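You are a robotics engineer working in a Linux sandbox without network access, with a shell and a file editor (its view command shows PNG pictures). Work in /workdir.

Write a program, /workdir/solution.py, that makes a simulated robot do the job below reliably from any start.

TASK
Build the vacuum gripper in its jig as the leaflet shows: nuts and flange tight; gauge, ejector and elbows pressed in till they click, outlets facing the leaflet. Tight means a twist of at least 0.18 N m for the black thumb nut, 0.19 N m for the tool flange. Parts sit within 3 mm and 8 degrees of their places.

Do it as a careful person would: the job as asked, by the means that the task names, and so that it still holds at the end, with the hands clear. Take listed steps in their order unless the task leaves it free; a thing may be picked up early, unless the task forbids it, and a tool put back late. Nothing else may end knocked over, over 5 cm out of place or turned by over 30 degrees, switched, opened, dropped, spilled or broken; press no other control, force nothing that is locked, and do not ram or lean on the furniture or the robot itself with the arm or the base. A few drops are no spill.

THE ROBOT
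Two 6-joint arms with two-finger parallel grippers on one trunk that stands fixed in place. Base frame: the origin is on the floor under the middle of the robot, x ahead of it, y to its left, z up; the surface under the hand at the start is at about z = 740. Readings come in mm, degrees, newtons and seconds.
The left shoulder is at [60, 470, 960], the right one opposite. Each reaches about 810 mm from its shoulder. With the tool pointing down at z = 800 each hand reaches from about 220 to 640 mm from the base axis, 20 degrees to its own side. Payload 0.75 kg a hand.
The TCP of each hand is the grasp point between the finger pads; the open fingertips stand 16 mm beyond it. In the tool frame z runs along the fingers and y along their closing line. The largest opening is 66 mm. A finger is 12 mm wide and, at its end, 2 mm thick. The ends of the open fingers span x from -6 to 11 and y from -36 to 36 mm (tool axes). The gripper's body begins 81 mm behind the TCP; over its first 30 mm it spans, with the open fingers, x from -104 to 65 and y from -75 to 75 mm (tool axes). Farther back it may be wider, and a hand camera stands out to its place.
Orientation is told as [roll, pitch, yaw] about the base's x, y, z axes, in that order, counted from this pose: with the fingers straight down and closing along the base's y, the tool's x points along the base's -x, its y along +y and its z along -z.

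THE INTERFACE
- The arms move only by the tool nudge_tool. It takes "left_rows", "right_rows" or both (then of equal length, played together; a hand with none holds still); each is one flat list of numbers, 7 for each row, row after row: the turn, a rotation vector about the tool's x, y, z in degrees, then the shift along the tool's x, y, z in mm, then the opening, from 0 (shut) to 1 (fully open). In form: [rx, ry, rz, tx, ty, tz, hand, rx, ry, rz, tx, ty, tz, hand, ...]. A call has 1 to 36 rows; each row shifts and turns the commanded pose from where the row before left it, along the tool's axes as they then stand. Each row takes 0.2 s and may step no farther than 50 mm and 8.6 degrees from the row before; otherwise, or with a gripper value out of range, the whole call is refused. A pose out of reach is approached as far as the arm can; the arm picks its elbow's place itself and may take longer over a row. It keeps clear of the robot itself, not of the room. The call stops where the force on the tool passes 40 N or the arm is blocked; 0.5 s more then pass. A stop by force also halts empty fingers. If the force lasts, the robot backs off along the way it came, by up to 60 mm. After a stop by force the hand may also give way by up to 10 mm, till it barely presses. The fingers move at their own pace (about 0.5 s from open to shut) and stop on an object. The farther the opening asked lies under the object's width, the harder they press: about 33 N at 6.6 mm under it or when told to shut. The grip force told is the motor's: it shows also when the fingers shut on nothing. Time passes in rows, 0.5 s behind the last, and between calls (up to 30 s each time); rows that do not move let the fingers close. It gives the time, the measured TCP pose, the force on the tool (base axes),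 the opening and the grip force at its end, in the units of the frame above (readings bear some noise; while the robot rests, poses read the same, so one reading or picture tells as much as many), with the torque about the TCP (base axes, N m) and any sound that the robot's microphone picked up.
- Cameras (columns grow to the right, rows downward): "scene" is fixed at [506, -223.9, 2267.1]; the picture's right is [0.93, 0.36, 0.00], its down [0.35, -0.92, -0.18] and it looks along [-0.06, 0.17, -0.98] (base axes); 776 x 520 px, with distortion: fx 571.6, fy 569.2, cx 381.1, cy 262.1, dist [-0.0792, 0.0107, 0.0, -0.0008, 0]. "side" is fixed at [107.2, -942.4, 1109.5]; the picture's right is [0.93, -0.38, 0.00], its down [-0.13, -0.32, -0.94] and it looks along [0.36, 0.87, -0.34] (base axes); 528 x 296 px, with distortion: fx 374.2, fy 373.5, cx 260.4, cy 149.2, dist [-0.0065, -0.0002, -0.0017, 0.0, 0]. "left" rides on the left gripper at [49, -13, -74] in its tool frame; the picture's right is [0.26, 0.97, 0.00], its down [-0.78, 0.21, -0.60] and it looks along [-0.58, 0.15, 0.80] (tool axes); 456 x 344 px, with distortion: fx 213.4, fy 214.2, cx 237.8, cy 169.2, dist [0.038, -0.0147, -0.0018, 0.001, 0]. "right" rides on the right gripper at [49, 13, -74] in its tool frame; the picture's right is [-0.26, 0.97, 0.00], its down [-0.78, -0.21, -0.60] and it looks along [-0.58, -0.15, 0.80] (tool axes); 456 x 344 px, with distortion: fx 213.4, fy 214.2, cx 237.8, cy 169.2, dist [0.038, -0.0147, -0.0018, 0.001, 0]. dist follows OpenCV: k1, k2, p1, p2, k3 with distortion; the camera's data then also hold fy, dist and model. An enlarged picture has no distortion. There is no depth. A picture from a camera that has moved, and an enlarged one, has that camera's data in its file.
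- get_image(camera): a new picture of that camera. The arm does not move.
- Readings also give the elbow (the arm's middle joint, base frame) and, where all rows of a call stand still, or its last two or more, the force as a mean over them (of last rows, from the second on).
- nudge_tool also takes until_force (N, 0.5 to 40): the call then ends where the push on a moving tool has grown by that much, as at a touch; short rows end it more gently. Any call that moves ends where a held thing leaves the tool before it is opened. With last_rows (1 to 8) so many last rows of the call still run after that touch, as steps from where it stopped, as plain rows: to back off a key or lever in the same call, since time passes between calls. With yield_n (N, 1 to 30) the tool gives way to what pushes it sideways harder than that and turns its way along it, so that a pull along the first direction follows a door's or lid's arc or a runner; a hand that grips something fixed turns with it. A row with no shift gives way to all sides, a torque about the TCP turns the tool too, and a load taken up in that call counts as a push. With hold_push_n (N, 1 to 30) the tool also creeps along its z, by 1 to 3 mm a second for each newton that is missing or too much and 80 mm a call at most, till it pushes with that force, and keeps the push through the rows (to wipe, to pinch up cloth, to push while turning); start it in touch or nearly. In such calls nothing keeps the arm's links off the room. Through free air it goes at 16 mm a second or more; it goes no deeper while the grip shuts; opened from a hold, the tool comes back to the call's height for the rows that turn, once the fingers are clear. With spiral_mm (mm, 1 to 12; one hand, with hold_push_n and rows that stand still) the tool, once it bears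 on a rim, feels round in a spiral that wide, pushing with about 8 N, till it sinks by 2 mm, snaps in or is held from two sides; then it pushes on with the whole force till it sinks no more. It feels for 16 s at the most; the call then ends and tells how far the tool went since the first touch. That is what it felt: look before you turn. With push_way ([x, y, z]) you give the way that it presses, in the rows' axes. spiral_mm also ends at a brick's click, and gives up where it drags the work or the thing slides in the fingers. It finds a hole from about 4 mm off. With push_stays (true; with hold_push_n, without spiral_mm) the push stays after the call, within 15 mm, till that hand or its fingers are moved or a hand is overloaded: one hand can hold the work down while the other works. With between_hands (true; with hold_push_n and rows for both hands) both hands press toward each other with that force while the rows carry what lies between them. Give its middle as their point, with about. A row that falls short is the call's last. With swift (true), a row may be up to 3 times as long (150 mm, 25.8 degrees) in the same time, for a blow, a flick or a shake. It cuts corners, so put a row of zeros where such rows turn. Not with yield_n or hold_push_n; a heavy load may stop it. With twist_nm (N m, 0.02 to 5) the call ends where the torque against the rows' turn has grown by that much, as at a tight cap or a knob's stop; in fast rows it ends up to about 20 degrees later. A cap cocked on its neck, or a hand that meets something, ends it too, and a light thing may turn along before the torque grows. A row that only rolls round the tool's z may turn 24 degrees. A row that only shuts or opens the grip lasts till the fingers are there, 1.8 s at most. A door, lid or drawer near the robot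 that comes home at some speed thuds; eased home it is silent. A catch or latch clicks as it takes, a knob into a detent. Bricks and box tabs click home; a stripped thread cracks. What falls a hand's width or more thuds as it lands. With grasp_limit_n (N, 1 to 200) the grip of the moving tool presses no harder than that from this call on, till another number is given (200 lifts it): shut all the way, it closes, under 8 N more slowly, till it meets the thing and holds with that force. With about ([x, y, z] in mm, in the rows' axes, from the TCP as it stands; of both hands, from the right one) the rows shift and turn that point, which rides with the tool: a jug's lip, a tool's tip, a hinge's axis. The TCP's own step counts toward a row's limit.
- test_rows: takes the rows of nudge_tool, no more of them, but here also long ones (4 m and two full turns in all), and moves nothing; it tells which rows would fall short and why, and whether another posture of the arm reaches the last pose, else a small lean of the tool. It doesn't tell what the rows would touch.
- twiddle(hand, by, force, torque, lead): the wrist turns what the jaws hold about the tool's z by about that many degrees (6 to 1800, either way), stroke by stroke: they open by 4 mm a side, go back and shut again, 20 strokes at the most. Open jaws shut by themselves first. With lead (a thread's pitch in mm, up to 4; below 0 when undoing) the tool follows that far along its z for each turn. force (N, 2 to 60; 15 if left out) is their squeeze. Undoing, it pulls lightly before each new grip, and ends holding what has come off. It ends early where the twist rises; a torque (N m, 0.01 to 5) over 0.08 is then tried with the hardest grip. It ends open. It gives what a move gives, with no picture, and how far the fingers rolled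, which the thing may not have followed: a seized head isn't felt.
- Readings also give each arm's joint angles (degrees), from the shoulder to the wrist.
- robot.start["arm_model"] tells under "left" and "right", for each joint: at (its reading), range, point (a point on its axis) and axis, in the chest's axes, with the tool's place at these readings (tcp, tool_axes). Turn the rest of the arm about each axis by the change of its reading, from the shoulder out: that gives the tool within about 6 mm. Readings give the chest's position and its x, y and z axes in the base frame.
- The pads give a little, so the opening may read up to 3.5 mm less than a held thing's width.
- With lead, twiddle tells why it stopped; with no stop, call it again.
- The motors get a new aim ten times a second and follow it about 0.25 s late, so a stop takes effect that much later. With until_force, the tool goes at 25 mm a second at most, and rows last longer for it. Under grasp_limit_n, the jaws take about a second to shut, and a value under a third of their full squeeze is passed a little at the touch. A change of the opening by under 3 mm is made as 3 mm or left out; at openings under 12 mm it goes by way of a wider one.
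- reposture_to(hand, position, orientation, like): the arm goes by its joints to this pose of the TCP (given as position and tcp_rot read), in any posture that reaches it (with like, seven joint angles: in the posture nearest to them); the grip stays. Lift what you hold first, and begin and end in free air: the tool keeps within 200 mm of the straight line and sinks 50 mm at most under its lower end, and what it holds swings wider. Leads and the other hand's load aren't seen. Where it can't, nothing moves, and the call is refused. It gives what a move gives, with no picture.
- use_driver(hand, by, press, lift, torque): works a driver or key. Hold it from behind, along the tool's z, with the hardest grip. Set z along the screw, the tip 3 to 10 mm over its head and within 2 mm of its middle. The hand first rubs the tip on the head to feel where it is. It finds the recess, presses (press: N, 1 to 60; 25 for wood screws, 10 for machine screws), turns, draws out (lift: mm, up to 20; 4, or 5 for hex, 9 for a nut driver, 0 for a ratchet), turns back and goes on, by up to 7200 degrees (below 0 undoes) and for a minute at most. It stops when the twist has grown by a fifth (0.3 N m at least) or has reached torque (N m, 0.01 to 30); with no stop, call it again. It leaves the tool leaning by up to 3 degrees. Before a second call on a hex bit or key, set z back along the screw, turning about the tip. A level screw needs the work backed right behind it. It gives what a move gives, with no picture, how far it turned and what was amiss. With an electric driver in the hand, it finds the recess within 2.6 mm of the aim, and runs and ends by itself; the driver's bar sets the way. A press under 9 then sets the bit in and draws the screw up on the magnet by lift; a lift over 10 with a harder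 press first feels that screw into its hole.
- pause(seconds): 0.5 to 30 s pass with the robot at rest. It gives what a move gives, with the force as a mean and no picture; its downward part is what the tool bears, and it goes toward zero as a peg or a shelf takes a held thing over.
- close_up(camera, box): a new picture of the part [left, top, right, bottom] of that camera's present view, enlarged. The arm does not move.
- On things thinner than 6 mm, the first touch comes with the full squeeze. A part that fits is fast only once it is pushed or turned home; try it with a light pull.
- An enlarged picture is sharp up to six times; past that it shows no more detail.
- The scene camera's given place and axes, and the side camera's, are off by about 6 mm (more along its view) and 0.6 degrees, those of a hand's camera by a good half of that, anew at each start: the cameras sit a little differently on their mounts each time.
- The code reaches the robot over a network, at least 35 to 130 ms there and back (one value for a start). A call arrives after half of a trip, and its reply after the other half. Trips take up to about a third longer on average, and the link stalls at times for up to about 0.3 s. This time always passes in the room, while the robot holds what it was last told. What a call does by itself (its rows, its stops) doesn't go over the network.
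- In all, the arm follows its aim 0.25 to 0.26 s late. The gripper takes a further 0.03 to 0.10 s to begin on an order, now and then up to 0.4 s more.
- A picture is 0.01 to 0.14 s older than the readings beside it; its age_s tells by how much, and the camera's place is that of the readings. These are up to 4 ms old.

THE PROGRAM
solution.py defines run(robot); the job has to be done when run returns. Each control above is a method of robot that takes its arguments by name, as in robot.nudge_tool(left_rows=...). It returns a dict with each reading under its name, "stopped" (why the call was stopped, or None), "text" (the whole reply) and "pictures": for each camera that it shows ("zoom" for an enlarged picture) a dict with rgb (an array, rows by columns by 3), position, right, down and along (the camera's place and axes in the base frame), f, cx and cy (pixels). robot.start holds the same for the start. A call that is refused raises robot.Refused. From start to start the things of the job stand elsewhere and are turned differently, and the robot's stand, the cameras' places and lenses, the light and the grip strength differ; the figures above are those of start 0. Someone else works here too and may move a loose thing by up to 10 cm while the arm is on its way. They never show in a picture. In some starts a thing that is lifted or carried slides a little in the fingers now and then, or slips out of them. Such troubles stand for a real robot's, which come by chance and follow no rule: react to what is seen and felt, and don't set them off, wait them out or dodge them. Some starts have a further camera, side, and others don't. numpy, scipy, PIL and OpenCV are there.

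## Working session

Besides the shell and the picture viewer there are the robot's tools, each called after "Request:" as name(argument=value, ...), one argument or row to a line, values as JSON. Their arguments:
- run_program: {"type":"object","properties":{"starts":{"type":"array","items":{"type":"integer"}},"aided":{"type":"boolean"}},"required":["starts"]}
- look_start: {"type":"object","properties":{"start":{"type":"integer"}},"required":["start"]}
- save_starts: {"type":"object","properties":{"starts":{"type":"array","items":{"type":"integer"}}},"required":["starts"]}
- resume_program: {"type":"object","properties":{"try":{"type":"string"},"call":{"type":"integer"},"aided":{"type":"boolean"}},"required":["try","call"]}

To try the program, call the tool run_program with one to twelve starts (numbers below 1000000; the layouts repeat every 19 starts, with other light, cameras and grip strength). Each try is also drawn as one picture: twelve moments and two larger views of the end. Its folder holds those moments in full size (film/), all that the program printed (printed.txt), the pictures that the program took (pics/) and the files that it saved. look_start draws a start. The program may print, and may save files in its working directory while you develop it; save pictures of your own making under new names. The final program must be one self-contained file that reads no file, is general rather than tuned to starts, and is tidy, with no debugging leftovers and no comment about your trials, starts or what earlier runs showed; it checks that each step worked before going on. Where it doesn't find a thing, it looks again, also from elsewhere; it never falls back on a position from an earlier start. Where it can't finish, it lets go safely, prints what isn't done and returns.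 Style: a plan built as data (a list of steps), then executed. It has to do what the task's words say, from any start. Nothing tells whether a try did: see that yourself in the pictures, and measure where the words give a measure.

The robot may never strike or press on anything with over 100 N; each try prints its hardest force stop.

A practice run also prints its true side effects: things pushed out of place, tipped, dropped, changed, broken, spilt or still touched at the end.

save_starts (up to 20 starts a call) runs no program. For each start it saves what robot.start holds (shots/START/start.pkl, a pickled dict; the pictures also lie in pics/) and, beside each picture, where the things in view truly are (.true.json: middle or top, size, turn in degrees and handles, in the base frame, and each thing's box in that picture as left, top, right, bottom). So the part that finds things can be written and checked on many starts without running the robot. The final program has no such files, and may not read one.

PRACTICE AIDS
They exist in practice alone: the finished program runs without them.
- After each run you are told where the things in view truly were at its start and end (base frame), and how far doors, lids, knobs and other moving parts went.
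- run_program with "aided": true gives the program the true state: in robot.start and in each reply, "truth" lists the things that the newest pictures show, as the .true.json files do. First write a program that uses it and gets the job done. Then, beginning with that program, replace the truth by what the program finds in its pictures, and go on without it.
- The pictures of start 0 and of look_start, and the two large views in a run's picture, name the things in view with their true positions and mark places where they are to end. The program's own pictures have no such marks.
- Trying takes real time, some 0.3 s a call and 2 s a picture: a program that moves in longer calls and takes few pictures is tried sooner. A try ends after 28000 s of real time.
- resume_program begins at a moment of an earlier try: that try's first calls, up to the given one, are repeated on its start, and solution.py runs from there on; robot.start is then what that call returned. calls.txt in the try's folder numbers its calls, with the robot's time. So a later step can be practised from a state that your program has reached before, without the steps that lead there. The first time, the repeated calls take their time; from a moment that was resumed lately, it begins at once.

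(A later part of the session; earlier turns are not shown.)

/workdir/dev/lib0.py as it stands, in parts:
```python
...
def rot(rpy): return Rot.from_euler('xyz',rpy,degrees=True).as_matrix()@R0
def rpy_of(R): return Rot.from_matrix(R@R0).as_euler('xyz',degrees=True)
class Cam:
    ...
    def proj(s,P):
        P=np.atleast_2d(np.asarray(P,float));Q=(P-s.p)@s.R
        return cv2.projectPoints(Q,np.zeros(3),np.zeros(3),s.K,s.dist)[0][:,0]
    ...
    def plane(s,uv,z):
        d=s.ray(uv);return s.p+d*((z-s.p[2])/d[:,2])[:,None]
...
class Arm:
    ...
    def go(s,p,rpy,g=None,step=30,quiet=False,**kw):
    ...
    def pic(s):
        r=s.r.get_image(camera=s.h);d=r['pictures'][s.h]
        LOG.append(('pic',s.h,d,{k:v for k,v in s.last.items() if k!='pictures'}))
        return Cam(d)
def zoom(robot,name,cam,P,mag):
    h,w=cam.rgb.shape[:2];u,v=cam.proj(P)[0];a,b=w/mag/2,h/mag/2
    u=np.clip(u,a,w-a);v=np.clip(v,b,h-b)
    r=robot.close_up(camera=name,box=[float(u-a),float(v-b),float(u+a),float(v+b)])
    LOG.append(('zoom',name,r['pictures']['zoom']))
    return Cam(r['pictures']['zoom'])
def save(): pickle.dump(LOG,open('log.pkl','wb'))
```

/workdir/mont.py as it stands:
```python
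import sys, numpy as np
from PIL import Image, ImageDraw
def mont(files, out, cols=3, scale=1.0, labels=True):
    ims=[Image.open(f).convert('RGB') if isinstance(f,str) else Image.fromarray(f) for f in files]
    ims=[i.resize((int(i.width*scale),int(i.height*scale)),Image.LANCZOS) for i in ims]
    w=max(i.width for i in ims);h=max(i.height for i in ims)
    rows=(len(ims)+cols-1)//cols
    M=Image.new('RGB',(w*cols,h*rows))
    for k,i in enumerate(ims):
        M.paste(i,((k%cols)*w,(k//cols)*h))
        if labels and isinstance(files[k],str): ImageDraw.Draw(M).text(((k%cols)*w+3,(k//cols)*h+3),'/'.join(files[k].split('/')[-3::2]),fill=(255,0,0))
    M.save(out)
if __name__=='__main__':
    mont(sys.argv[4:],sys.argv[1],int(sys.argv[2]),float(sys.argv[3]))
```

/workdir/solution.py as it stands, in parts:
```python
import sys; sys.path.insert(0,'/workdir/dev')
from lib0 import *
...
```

View /tmp/m.png

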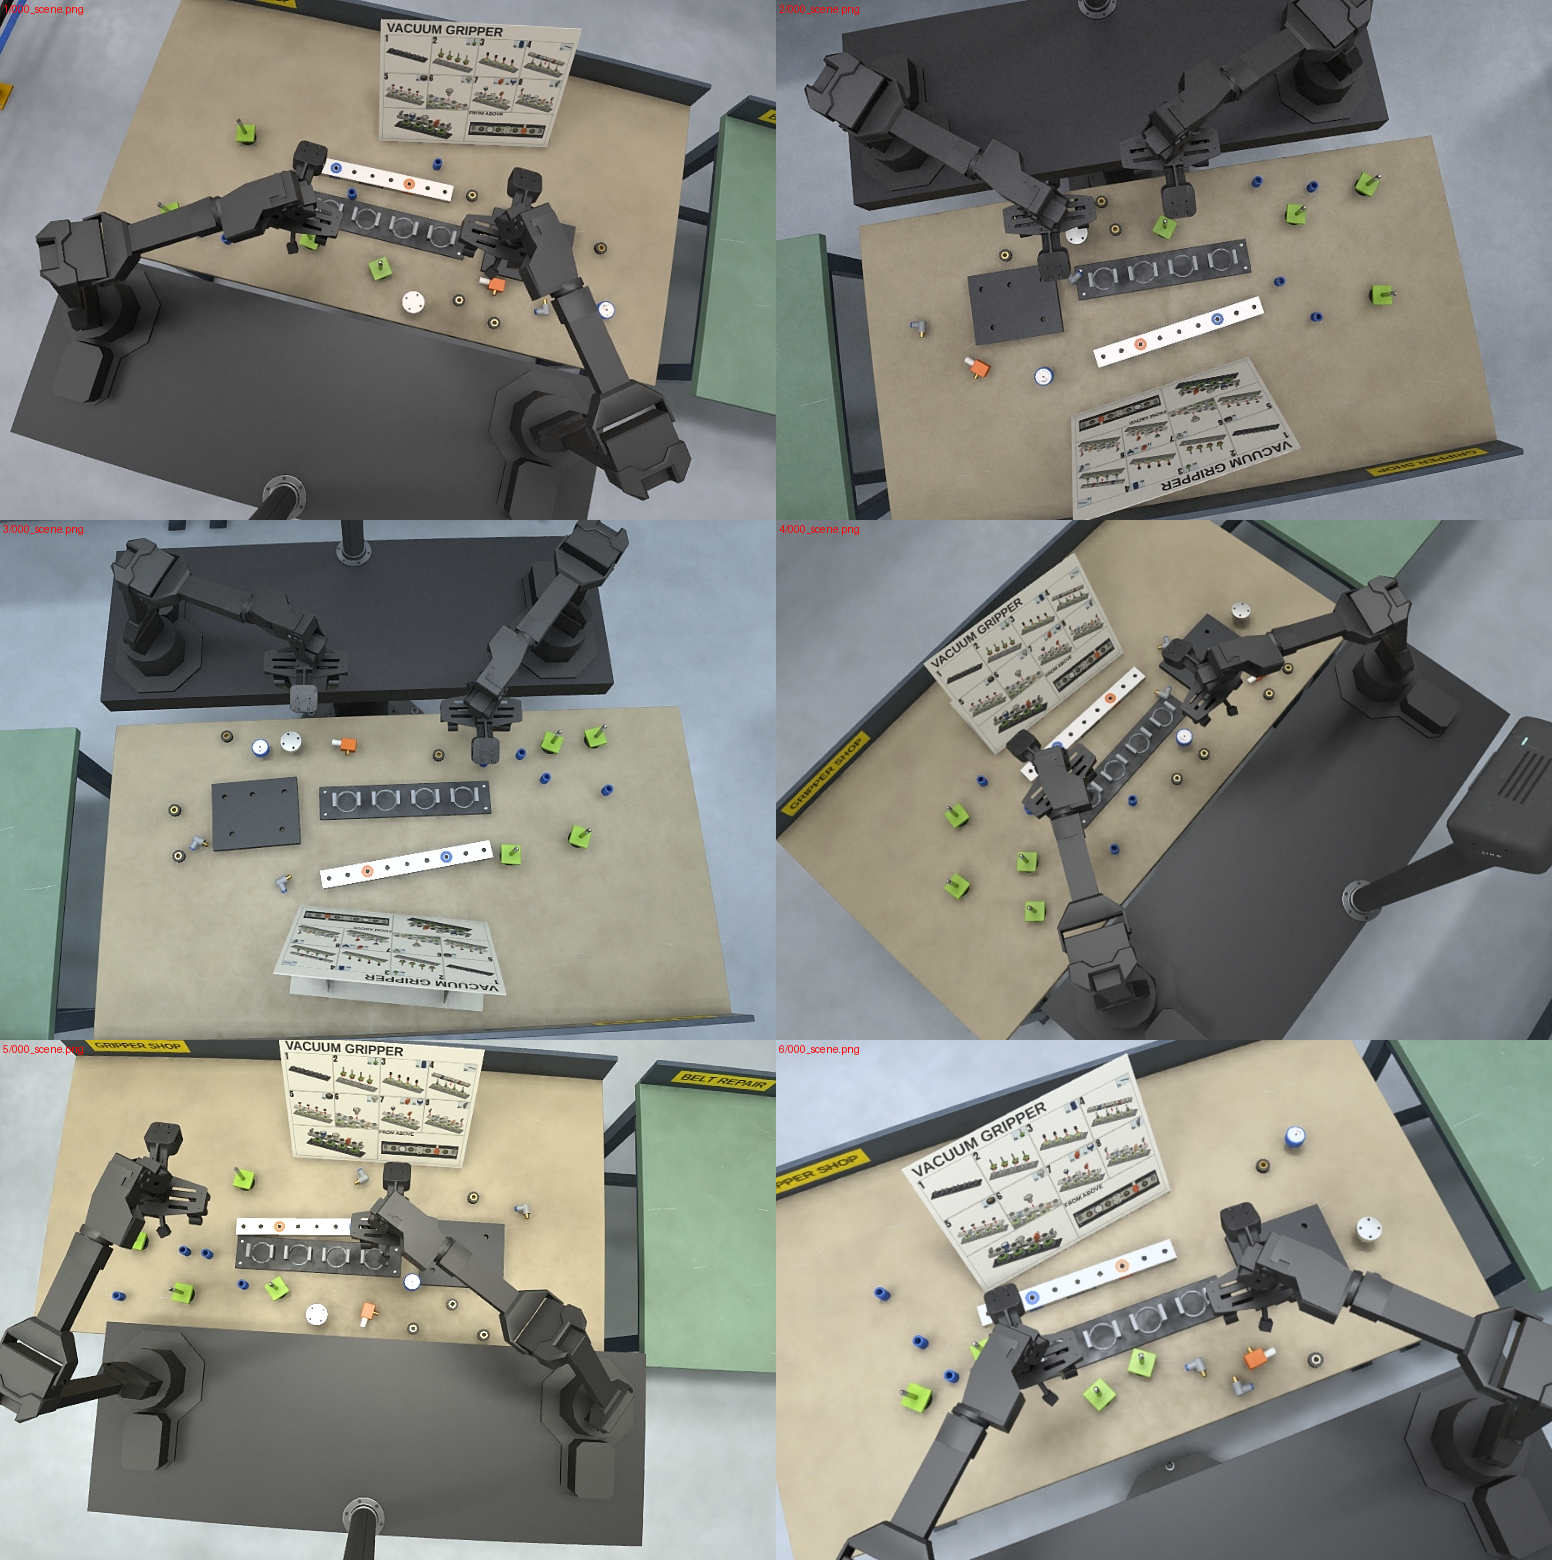

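View /tmp/m2.png

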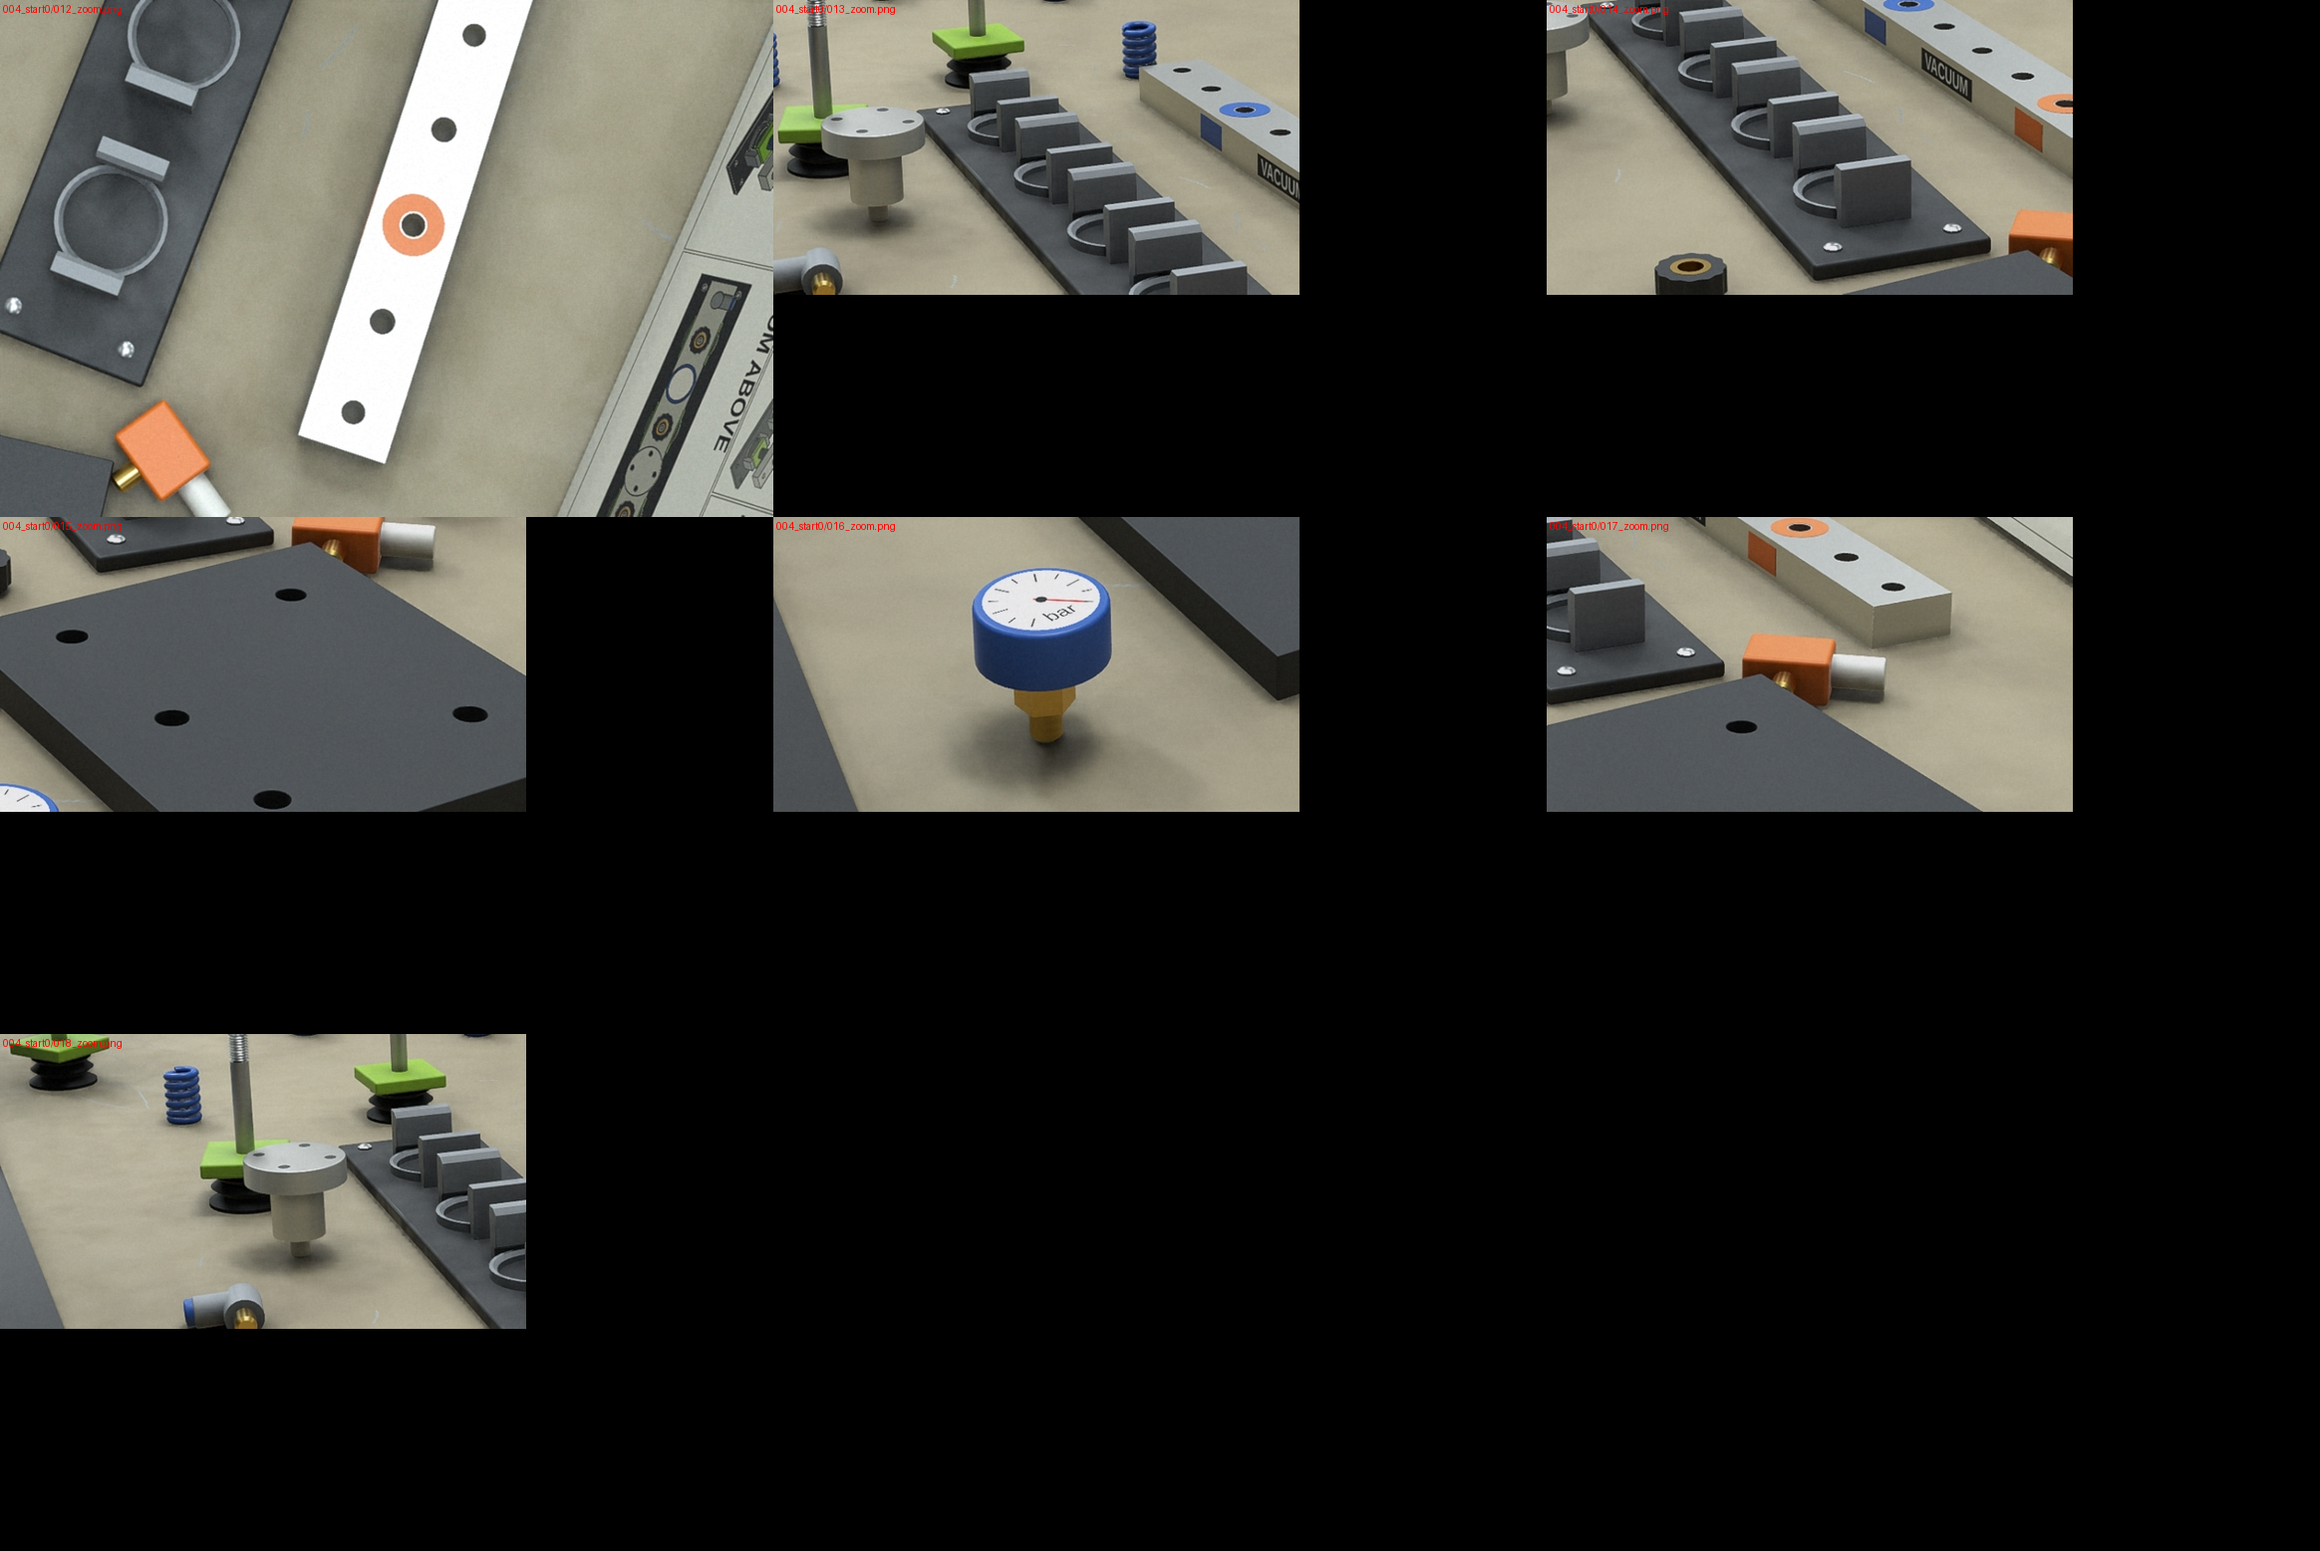

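View /tmp/m3.png

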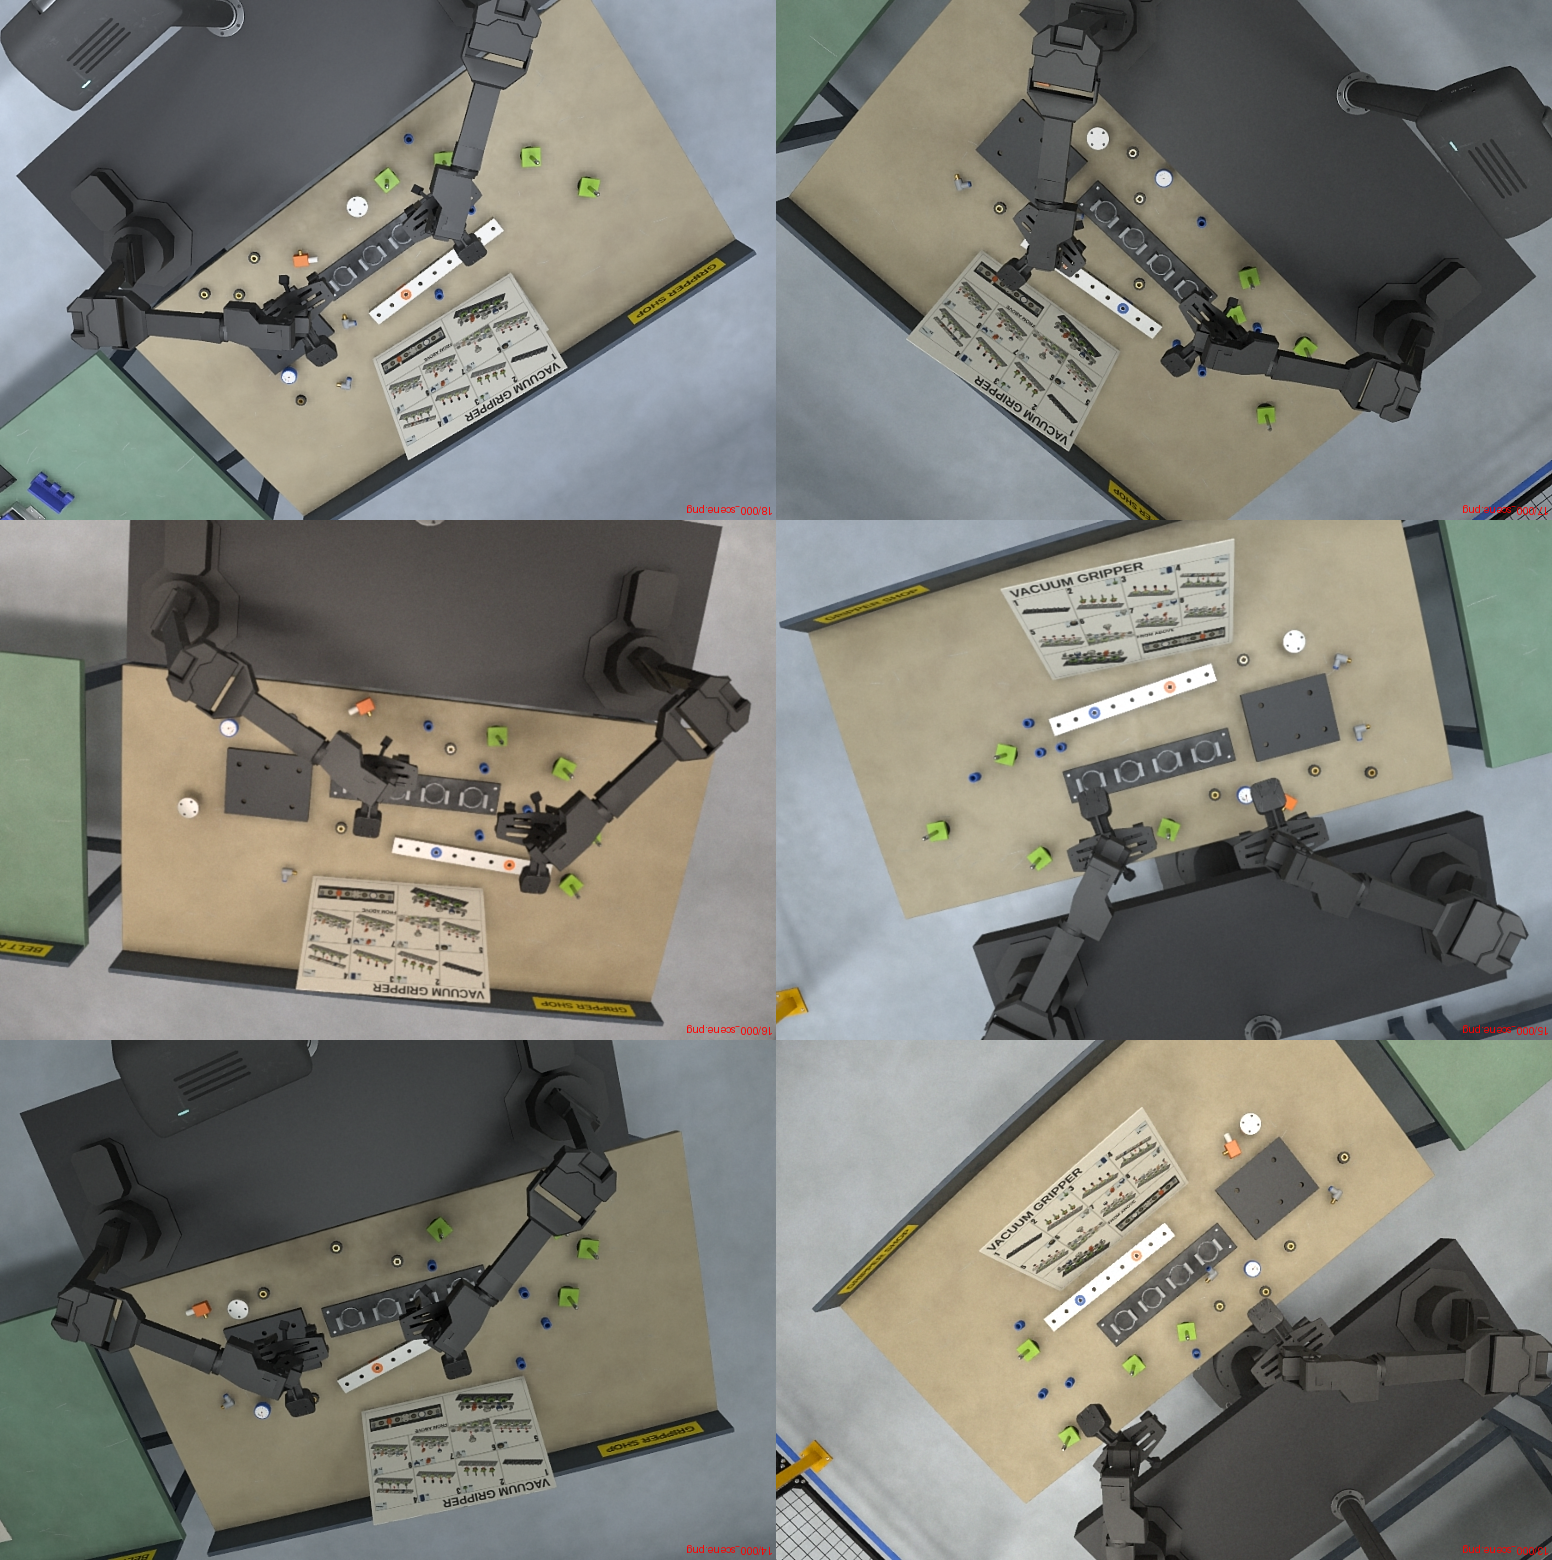

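```bash
cd /workdir; d=runs/004_start0/pics; ls $d | grep png | tr '\n' ' '; rm /tmp/m*.png; python3 mont.py /tmp/m3.png 3 1 $(ls $d/*_zoom.png | tail -12); python3 -c "
from PIL import Image
Image.open('/tmp/m3.png').rotate(180).save('/tmp/m3.png')"
```

```text
000_left.png 000_right.png 000_scene.png 000_side.png 004_scene.png 005_zoom.png 006_zoom.png 007_zoom.png 008_zoom.png 009_zoom.png 010_zoom.png 011_zoom.png 012_zoom.png 013_zoom.png 014_zoom.png 015_zoom.png 016_zoom.png 017_zoom.png 018_zoom.png 019_zoom.png 021_right.png 022_zoom.png 024_zoom.png 025_zoom.png 026_zoom.png 027_zoom.png 028_zoom.png 029_zoom.png 030_zoom.png 031_zoom.png 032_zoom.png 033_zoom.png 034_zoom.png 
```

View /tmp/m3.png

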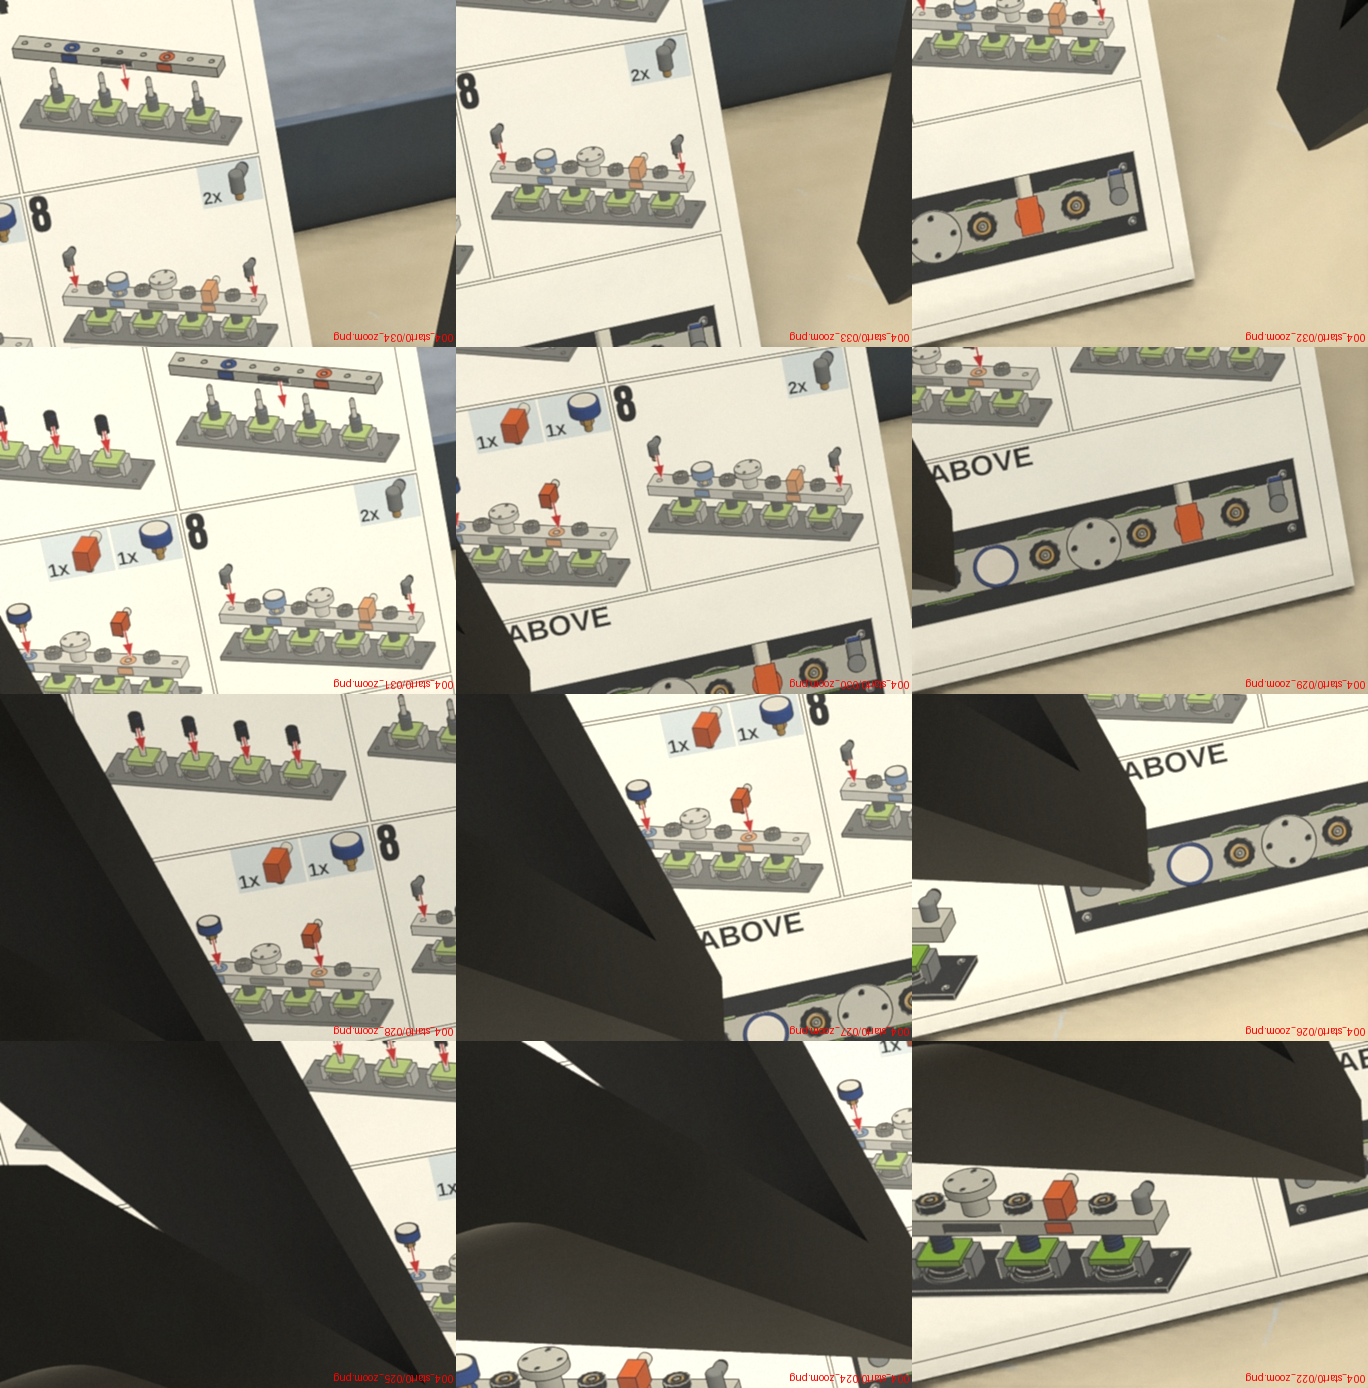

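```bash
cd /workdir; cat > dev/meas.py <<'EOF'
import sys; sys.path.insert(0,'/workdir/dev')
from lib0 import *
import json
from PIL import Image
def load(f):
    d=json.load(open(f.replace('.png','.json')));d['rgb']=np.array(Image.open(f).convert('RGB'));return Cam(d)
def rect(c,O,U,V,ur,vr,res,grid=10):
    O,U,V=map(lambda a:np.array(a,float),(O,U,V))
    us=np.arange(ur[0],ur[1],res);vs=np.arange(vr[1],vr[0],-res)
    P=O+us[None,:,None]*U+vs[:,None,None]*V
    uv=c.proj(P.reshape(-1,3)).reshape(len(vs),len(us),2).astype(np.float32)
    im=cv2.remap(c.rgb,uv[...,0],uv[...,1],cv2.INTER_CUBIC)
    if grid:
        ov=im.copy()
        for u in np.arange(np.ceil(ur[0]/grid)*grid,ur[1],grid):
            x=int(round((u-ur[0])/res));cv2.line(ov,(x,0),(x,im.shape[0]),(255,0,0),1);cv2.putText(im,'%g'%u,(x+2,10),0,.35,(255,0,0));cv2.putText(ov,'%g'%u,(x+2,10),0,.35,(255,0,0))
        for v in np.arange(np.ceil(vr[0]/grid)*grid,vr[1],grid):
            y=int(round((vr[1]-v)/res));cv2.line(ov,(0,y),(im.shape[1],y),(255,0,0),1);cv2.putText(im,'%g'%v,(1,y-2),0,.35,(255,0,0));cv2.putText(ov,'%g'%v,(1,y-2),0,.35,(255,0,0))
        im=cv2.addWeighted(im,.7,ov,.3,0)
    return im
def blobs(c,z,dark=True,thr=110,amin=100,amax=3000):
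    g=cv2.cvtColor(c.rgb,cv2.COLOR_RGB2GRAY)
    m=(g<thr) if dark else (g>thr)
    n,l,st,ce=cv2.connectedComponentsWithStats(m.astype(np.uint8))
    out=[]
    for i in range(1,n):
        if amin<st[i,4]<amax and .7<st[i,2]/st[i,3]<1.4 and st[i,4]>.6*st[i,2]*st[i,3]:
            P=c.plane([ce[i],ce[i]+[1,0],ce[i]+[0,1]],z);a=np.linalg.norm(np.cross(P[1]-P[0],P[2]-P[0]))
            out.append((P[0,0],P[0,1],2*np.sqrt(st[i,4]*a/np.pi)))
    return np.array(out)
EOF
python3 - <<'EOF'
import sys; sys.path.insert(0,'/workdir/dev')
from meas import *
np.set_printoptions(precision=2,suppress=True)
d='runs/004_start0/pics/'
for k in (11,12):
    b=blobs(load(d+'%03d_zoom.png'%k),760,thr=150);b=b[np.argsort(b[:,1])];print(b)
for k in (5,6):
    print(blobs(load(d+'%03d_zoom.png'%k),748,False,thr=150,amin=60,amax=500))
print(blobs(load(d+'007_zoom.png'),756,True,thr=55,amin=60,amax=900))
ims=[rect(load(d+'005_zoom.png'),[0,0,748],[0,-1,0],[1,0,0],(-270,-20),(370,490),.25),rect(load(d+'006_zoom.png'),[0,0,748],[0,-1,0],[1,0,0],(-70,180),(370,490),.25)]
Image.fromarray(np.vstack(ims)).save('/tmp/m.png')
EOF
```

```text
[[543.66  57.69  10.38]
 [541.52 102.98  11.19]
 [539.36 148.22  24.41]
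 [539.27 148.26  10.39]
 [537.16 193.46  11.15]
 [535.11 235.73  10.48]]
[[ 552.23 -120.36   10.32]
 [ 550.2   -78.16   11.13]
 [ 548.01  -32.98   10.34]
 [ 545.86   12.3    11.06]
 [ 543.67   57.51   10.34]]
[]
[[ 394.05 -129.42    6.07]
 [ 448.32 -129.54    6.05]]
[]
```

View /tmp/m.png

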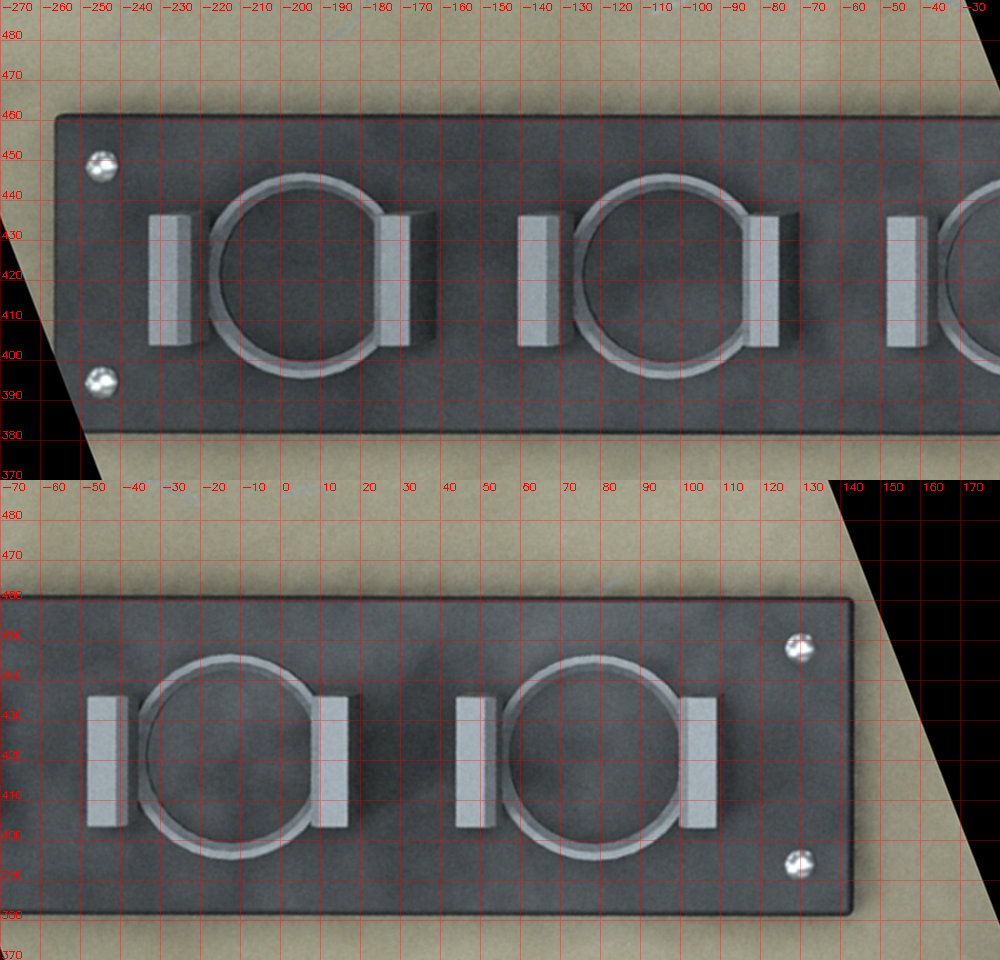

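```bash
cd /workdir
cat > solution.py <<'EOF'
import sys; sys.path.insert(0,'/workdir/dev')
from lib0 import *
def run(robot):
    t0=time.time()
    L=Arm(robot,'left');R=Arm(robot,'right')
    R.go([300,-500,1020],[0,0,0])
    L.go([430,440,950],[0,0,0]);L.go([430,450,800],[0,0,0]);c=L.pic();zoom(robot,'left',c,[539,496,756],4)
    L.go([450,470,790],[0,0,-90]);c=L.pic();zoom(robot,'left',c,[437,322,770],3);zoom(robot,'left',c,[437,322,820],5)
    L.go([450,470,900],[0,0,-90]);
    L.go([530,490,830],[0,25,0]);c=L.pic();zoom(robot,'left',c,[539,496,760],5)
    L.go([450,400,920],[0,0,0]);L.go([425,320,880],[0,25,0]);c=L.pic();zoom(robot,'left',c,[437,322,830],4)
    L.go([300,450,1020],[0,0,0])
    R.go([440,-385,900],[0,0,0]);R.go([440,-385,800],[0,0,0]);c=R.pic();zoom(robot,'right',c,[546,-385,747],5)
    R.go([540,-385,810],[0,25,0]);c=R.pic();zoom(robot,'right',c,[546,-385,747],5)
    R.go([400,-300,850],[0,0,0]);R.go([400,-250,800],[0,0,40]);c=R.pic();zoom(robot,'right',c,[485,-184,750],3)
    R.go([400,-300,900],[0,0,0]);R.go([250,-530,900],[0,0,90]);R.go([250,-530,800],[0,0,90]);c=R.pic();zoom(robot,'right',c,[261,-397,763],4)
    R.go([250,-450,900],[0,0,90]);R.go([310,-40,900],[0,0,90]);R.go([310,-40,810],[0,0,90]);c=R.pic();zoom(robot,'right',c,[323,95,766],3)
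    R.go([310,-40,900],[0,0,90])
    rng=np.random.default_rng(0)
    for A,sg in ((R,-1),(L,1)):
        for i in range(30):
            yaw=rng.uniform(-130,130)-sg*30
            T=np.array([rng.uniform(430,520),rng.uniform(-130,150)*1.0+sg*40,750])
            rpy=[rng.uniform(-12,12),rng.uniform(-10,25),0] if i%2 else [0,0,0]
            Rm=Rot.from_euler('z',yaw,degrees=True).as_matrix()@rot(rpy)
            z=rng.uniform(880,930)
            d=Rm@np.array([-.3,0,.95]);p=T+d*(z-750)/d[2];p[0]=np.clip(p[0],300,520)
            if abs(((rpy_of(Rm)[2]-rpy_of(A.R)[2])))>120: A.go(A.p,[0,0,-sg*30],quiet=True)
            A.go(p,Rm);A.pic()
        A.go([300,sg*300,1000],[0,0,-sg*30]);A.go([300,sg*480,1000],[0,0,0])
    save();print(time.time()-t0)
EOF
```

```text
(no output)
```

Request:
run_program(
  starts=[0],
)

```text
start 0: the program ran to its end; ended at 189 s after 173 calls; force stops 0; side effects: none; picture: runs/005_start0/film.png
truly, at the start (base frame, mm): suction plunger middle [691.0, 283.0, 788.0], turned -151.0 degrees; blue spring middle [530.0, 293.0, 756.0], turned -170.0 degrees; suction plunger middle [437.0, 322.0, 788.0], turned 93.0 degrees; blue spring middle [430.0, 544.0, 756.0], turned 105.0 degrees; suction plunger middle [317.0, 191.0, 788.0], turned 164.0 degrees; blue spring middle [313.0, 358.0, 756.0], turned 104.0 degrees; suction plunger middle [258.0, 477.0, 788.0], turned -143.0 degrees; blue spring middle [539.0, 496.0, 756.0], turned -169.0 degrees; vacuum bar middle [542.0, 51.0, 750.0], turned -87.0 degrees; black thumb nut middle [603.0, -385.0, 747.0], turned -18.0 degrees; black thumb nut middle [546.0, -385.0, 747.0], turned -170.0 degrees; black thumb nut middle [238.0, -98.0, 747.0], turned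 -14.0 degrees; black thumb nut middle [329.0, -146.0, 747.0], turned 163.0 degrees; tool flange middle [323.0, 95.0, 766.0], turned 61.0 degrees; vacuum gauge middle [261.0, -397.0, 763.0], turned 18.0 degrees; vacuum ejector middle [485.0, -184.0, 750.0], turned -41.0 degrees
truly, at the end (base frame, mm): suction plunger middle [691.0, 283.0, 788.0], turned -151.0 degrees; blue spring middle [530.0, 293.0, 756.0], turned -170.0 degrees; suction plunger middle [437.0, 322.0, 788.0], turned 93.0 degrees; blue spring middle [430.0, 544.0, 756.0], turned 105.0 degrees; suction plunger middle [317.0, 191.0, 788.0], turned 164.0 degrees; blue spring middle [313.0, 358.0, 756.0], turned 104.0 degrees; suction plunger middle [258.0, 477.0, 788.0], turned -143.0 degrees; blue spring middle [539.0, 496.0, 756.0], turned -169.0 degrees; vacuum bar middle [542.0, 51.0, 750.0], turned -87.0 degrees; black thumb nut middle [603.0, -385.0, 747.0], turned -18.0 degrees; black thumb nut middle [546.0, -385.0, 747.0], turned -170.0 degrees; black thumb nut middle [238.0, -98.0, 747.0], turned -14.0 degrees; black thumb nut middle [329.0, -146.0, 747.0], turned 163.0 degrees; tool flange middle [323.0, 95.0, 766.0], turned 61.0 degrees; vacuum gauge middle [261.0, -397.0, 763.0], turned 18.0 degrees; vacuum ejector middle [485.0, -184.0, 750.0], turned -41.0 degrees
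[]
  rebased
left cmd [464.7  47.5 895.9] [-8.1 13.6 65.9] err [ -3.7  -1.5 -11.8] [ 1.  -0.6 -0.2] F [11.9, -10.9, -1.1] [0.08, 0.01, -0.11] w 66.0 None []
left cmd [422.9  29.6 919.5] [ 0.   0.  24.8] err [-2.6  0.5 -0.6] [0. 0. 1.] F [-10.2, 12.4, -1.9] [-0.08, 0.0, 0.09] w 66.0 None []
left cmd [490.4   4.7 929.4] [   7.4    7.1 -135.9] err [-50.3  19.1  -6.2] [-4.  -7.3 76.5] F [-2.3, 2.3, 0.3] [-0.01, 0.02, 0.08] w 66.0 None []
  rebased
left cmd [520.  179.2 904.1] [   0.     0.  -112.4] err [  0.   -1.7 -12.7] [-0.9 -0.2  0.1] F [11.2, -7.0, -0.6] [-0.05, -0.11, 0.08] w 66.0 None []
left cmd [458.1   9.6 921.7] [ 9.9 -7.7 51.5] err [ 25.9  77.7 -11. ] [ -2.9   5.3 -37.7] F [-3.7, 3.9, 0.7] [-0.12, -0.01, -0.1] w 66.0 None []
  rebased
left cmd [433.2 234.9 919.1] [  0.    0.  -60.7] err [-1.7 -4.4 -5.6] [-0.4  0.3  0.4] F [8.0, -5.7, -1.2] [0.05, 0.01, 0.08] w 66.0 None []
left cmd [476.4 184.1 919.5] [ -9.9  14.8 -33.8] err [-3.8 -0.7 -0.1] [-0.2  0.  -0.3] F [-11.8, 6.9, -1.5] [0.01, -0.05, -0.1] w 66.0 None []
left cmd [429.  100.  891.3] [ 0.   0.  47.8] err [-1.2 -0.7 -4.8] [ 0.5  0.1 -0.2] F [3.0, -3.3, 0.5] [0.05, 0.1, -0.08] w 66.0 None []
left cmd [473.8  98.6 880. ] [ -9.3   4.2 -65.8] err [-3.1 -3.5  2.3] [-0.   0.1  0.3] F [-14.2, 10.3, -2.2] [-0.09, 0.01, 0.07] w 66.0 None []
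left cmd [463.2 -79.9 915.2] [ 0.   0.  33.5] err [  7.4 151.2 -26.8] [ -7.7   4.7 -84.2] F [-6.3, 6.2, 0.6] [-0.03, -0.1, -0.09] w 66.0 None []
  rebased
left cmd [520.  166.5 928.7] [-1.8 24.3 53.5] err [ -2.9  -2.3 -15.7] [0.9 0.2 0.2] F [8.9, -5.0, -1.2] [-0.02, -0.13, -0.05] w 66.0 None []
  rebased
left cmd [455.3 189.5 903.8] [  0.   0. -29.] err [1.4 1.3 3.4] [ 0.1 -0.1  1.1] F [9.9, -6.3, -0.3] [-0.04, 0.09, 0.13] w 66.0 None []
left cmd [498.5 -30.3 884.7] [ 6.4 10.  64.6] err [-17.4 106.6  21.3] [ -5.8  -4.  -43. ] F [-7.1, 6.4, -0.5] [-0.01, -0.09, -0.05] w 66.0 None []
  rebased
left cmd [411.5  84.  901.4] [  0.    0.  -58.2] err [ 0.  -2.6 -9.6] [-0.1  0.8  0.8] F [8.4, -8.5, -1.3] [-0.07, 0.0, 0.08] w 66.0 None []
left cmd [452.4 -66.2 921.2] [ 10.4  13.9 -49.8] err [-27.8  97.8 -13.5] [-7.1 -8.8 -5.9] F [-4.5, 7.5, 0.5] [-0.08, 0.0, -0.12] w 66.0 None []
  rebased
left cmd [ 300.  300. 1000.] [  0.   0. -30.] err [-0.8 -2.2 -1.2] [-0.1 -0.6 -0. ] F [4.1, -3.8, 1.5] [-0.04, -0.12, 0.1] w 66.0 None []
left cmd [ 300.  480. 1000.] [0. 0. 0.] err [-0.3 -3.5 -6. ] [-1.  -0.3 -0.1] F [5.5, 0.1, 1.1] [0.04, -0.09, 0.07] w 66.0 None []
114.71316504478455
```

```bash
cd /workdir; d=runs/005_start0/pics; python3 mont.py /tmp/m3.png 4 0.85 $(ls $d/*_zoom.png) ; ls $d/*_zoom.png | tr '\n' ' '; python3 -c "
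from PIL import Image
Image.open('/tmp/m3.png').rotate(180).save('/tmp/m3.png')"
```

```text
runs/005_start0/pics/006_zoom.png runs/005_start0/pics/009_zoom.png runs/005_start0/pics/011_zoom.png runs/005_start0/pics/015_zoom.png runs/005_start0/pics/020_zoom.png runs/005_start0/pics/026_zoom.png runs/005_start0/pics/029_zoom.png runs/005_start0/pics/034_zoom.png runs/005_start0/pics/040_zoom.png runs/005_start0/pics/046_zoom.png 
```

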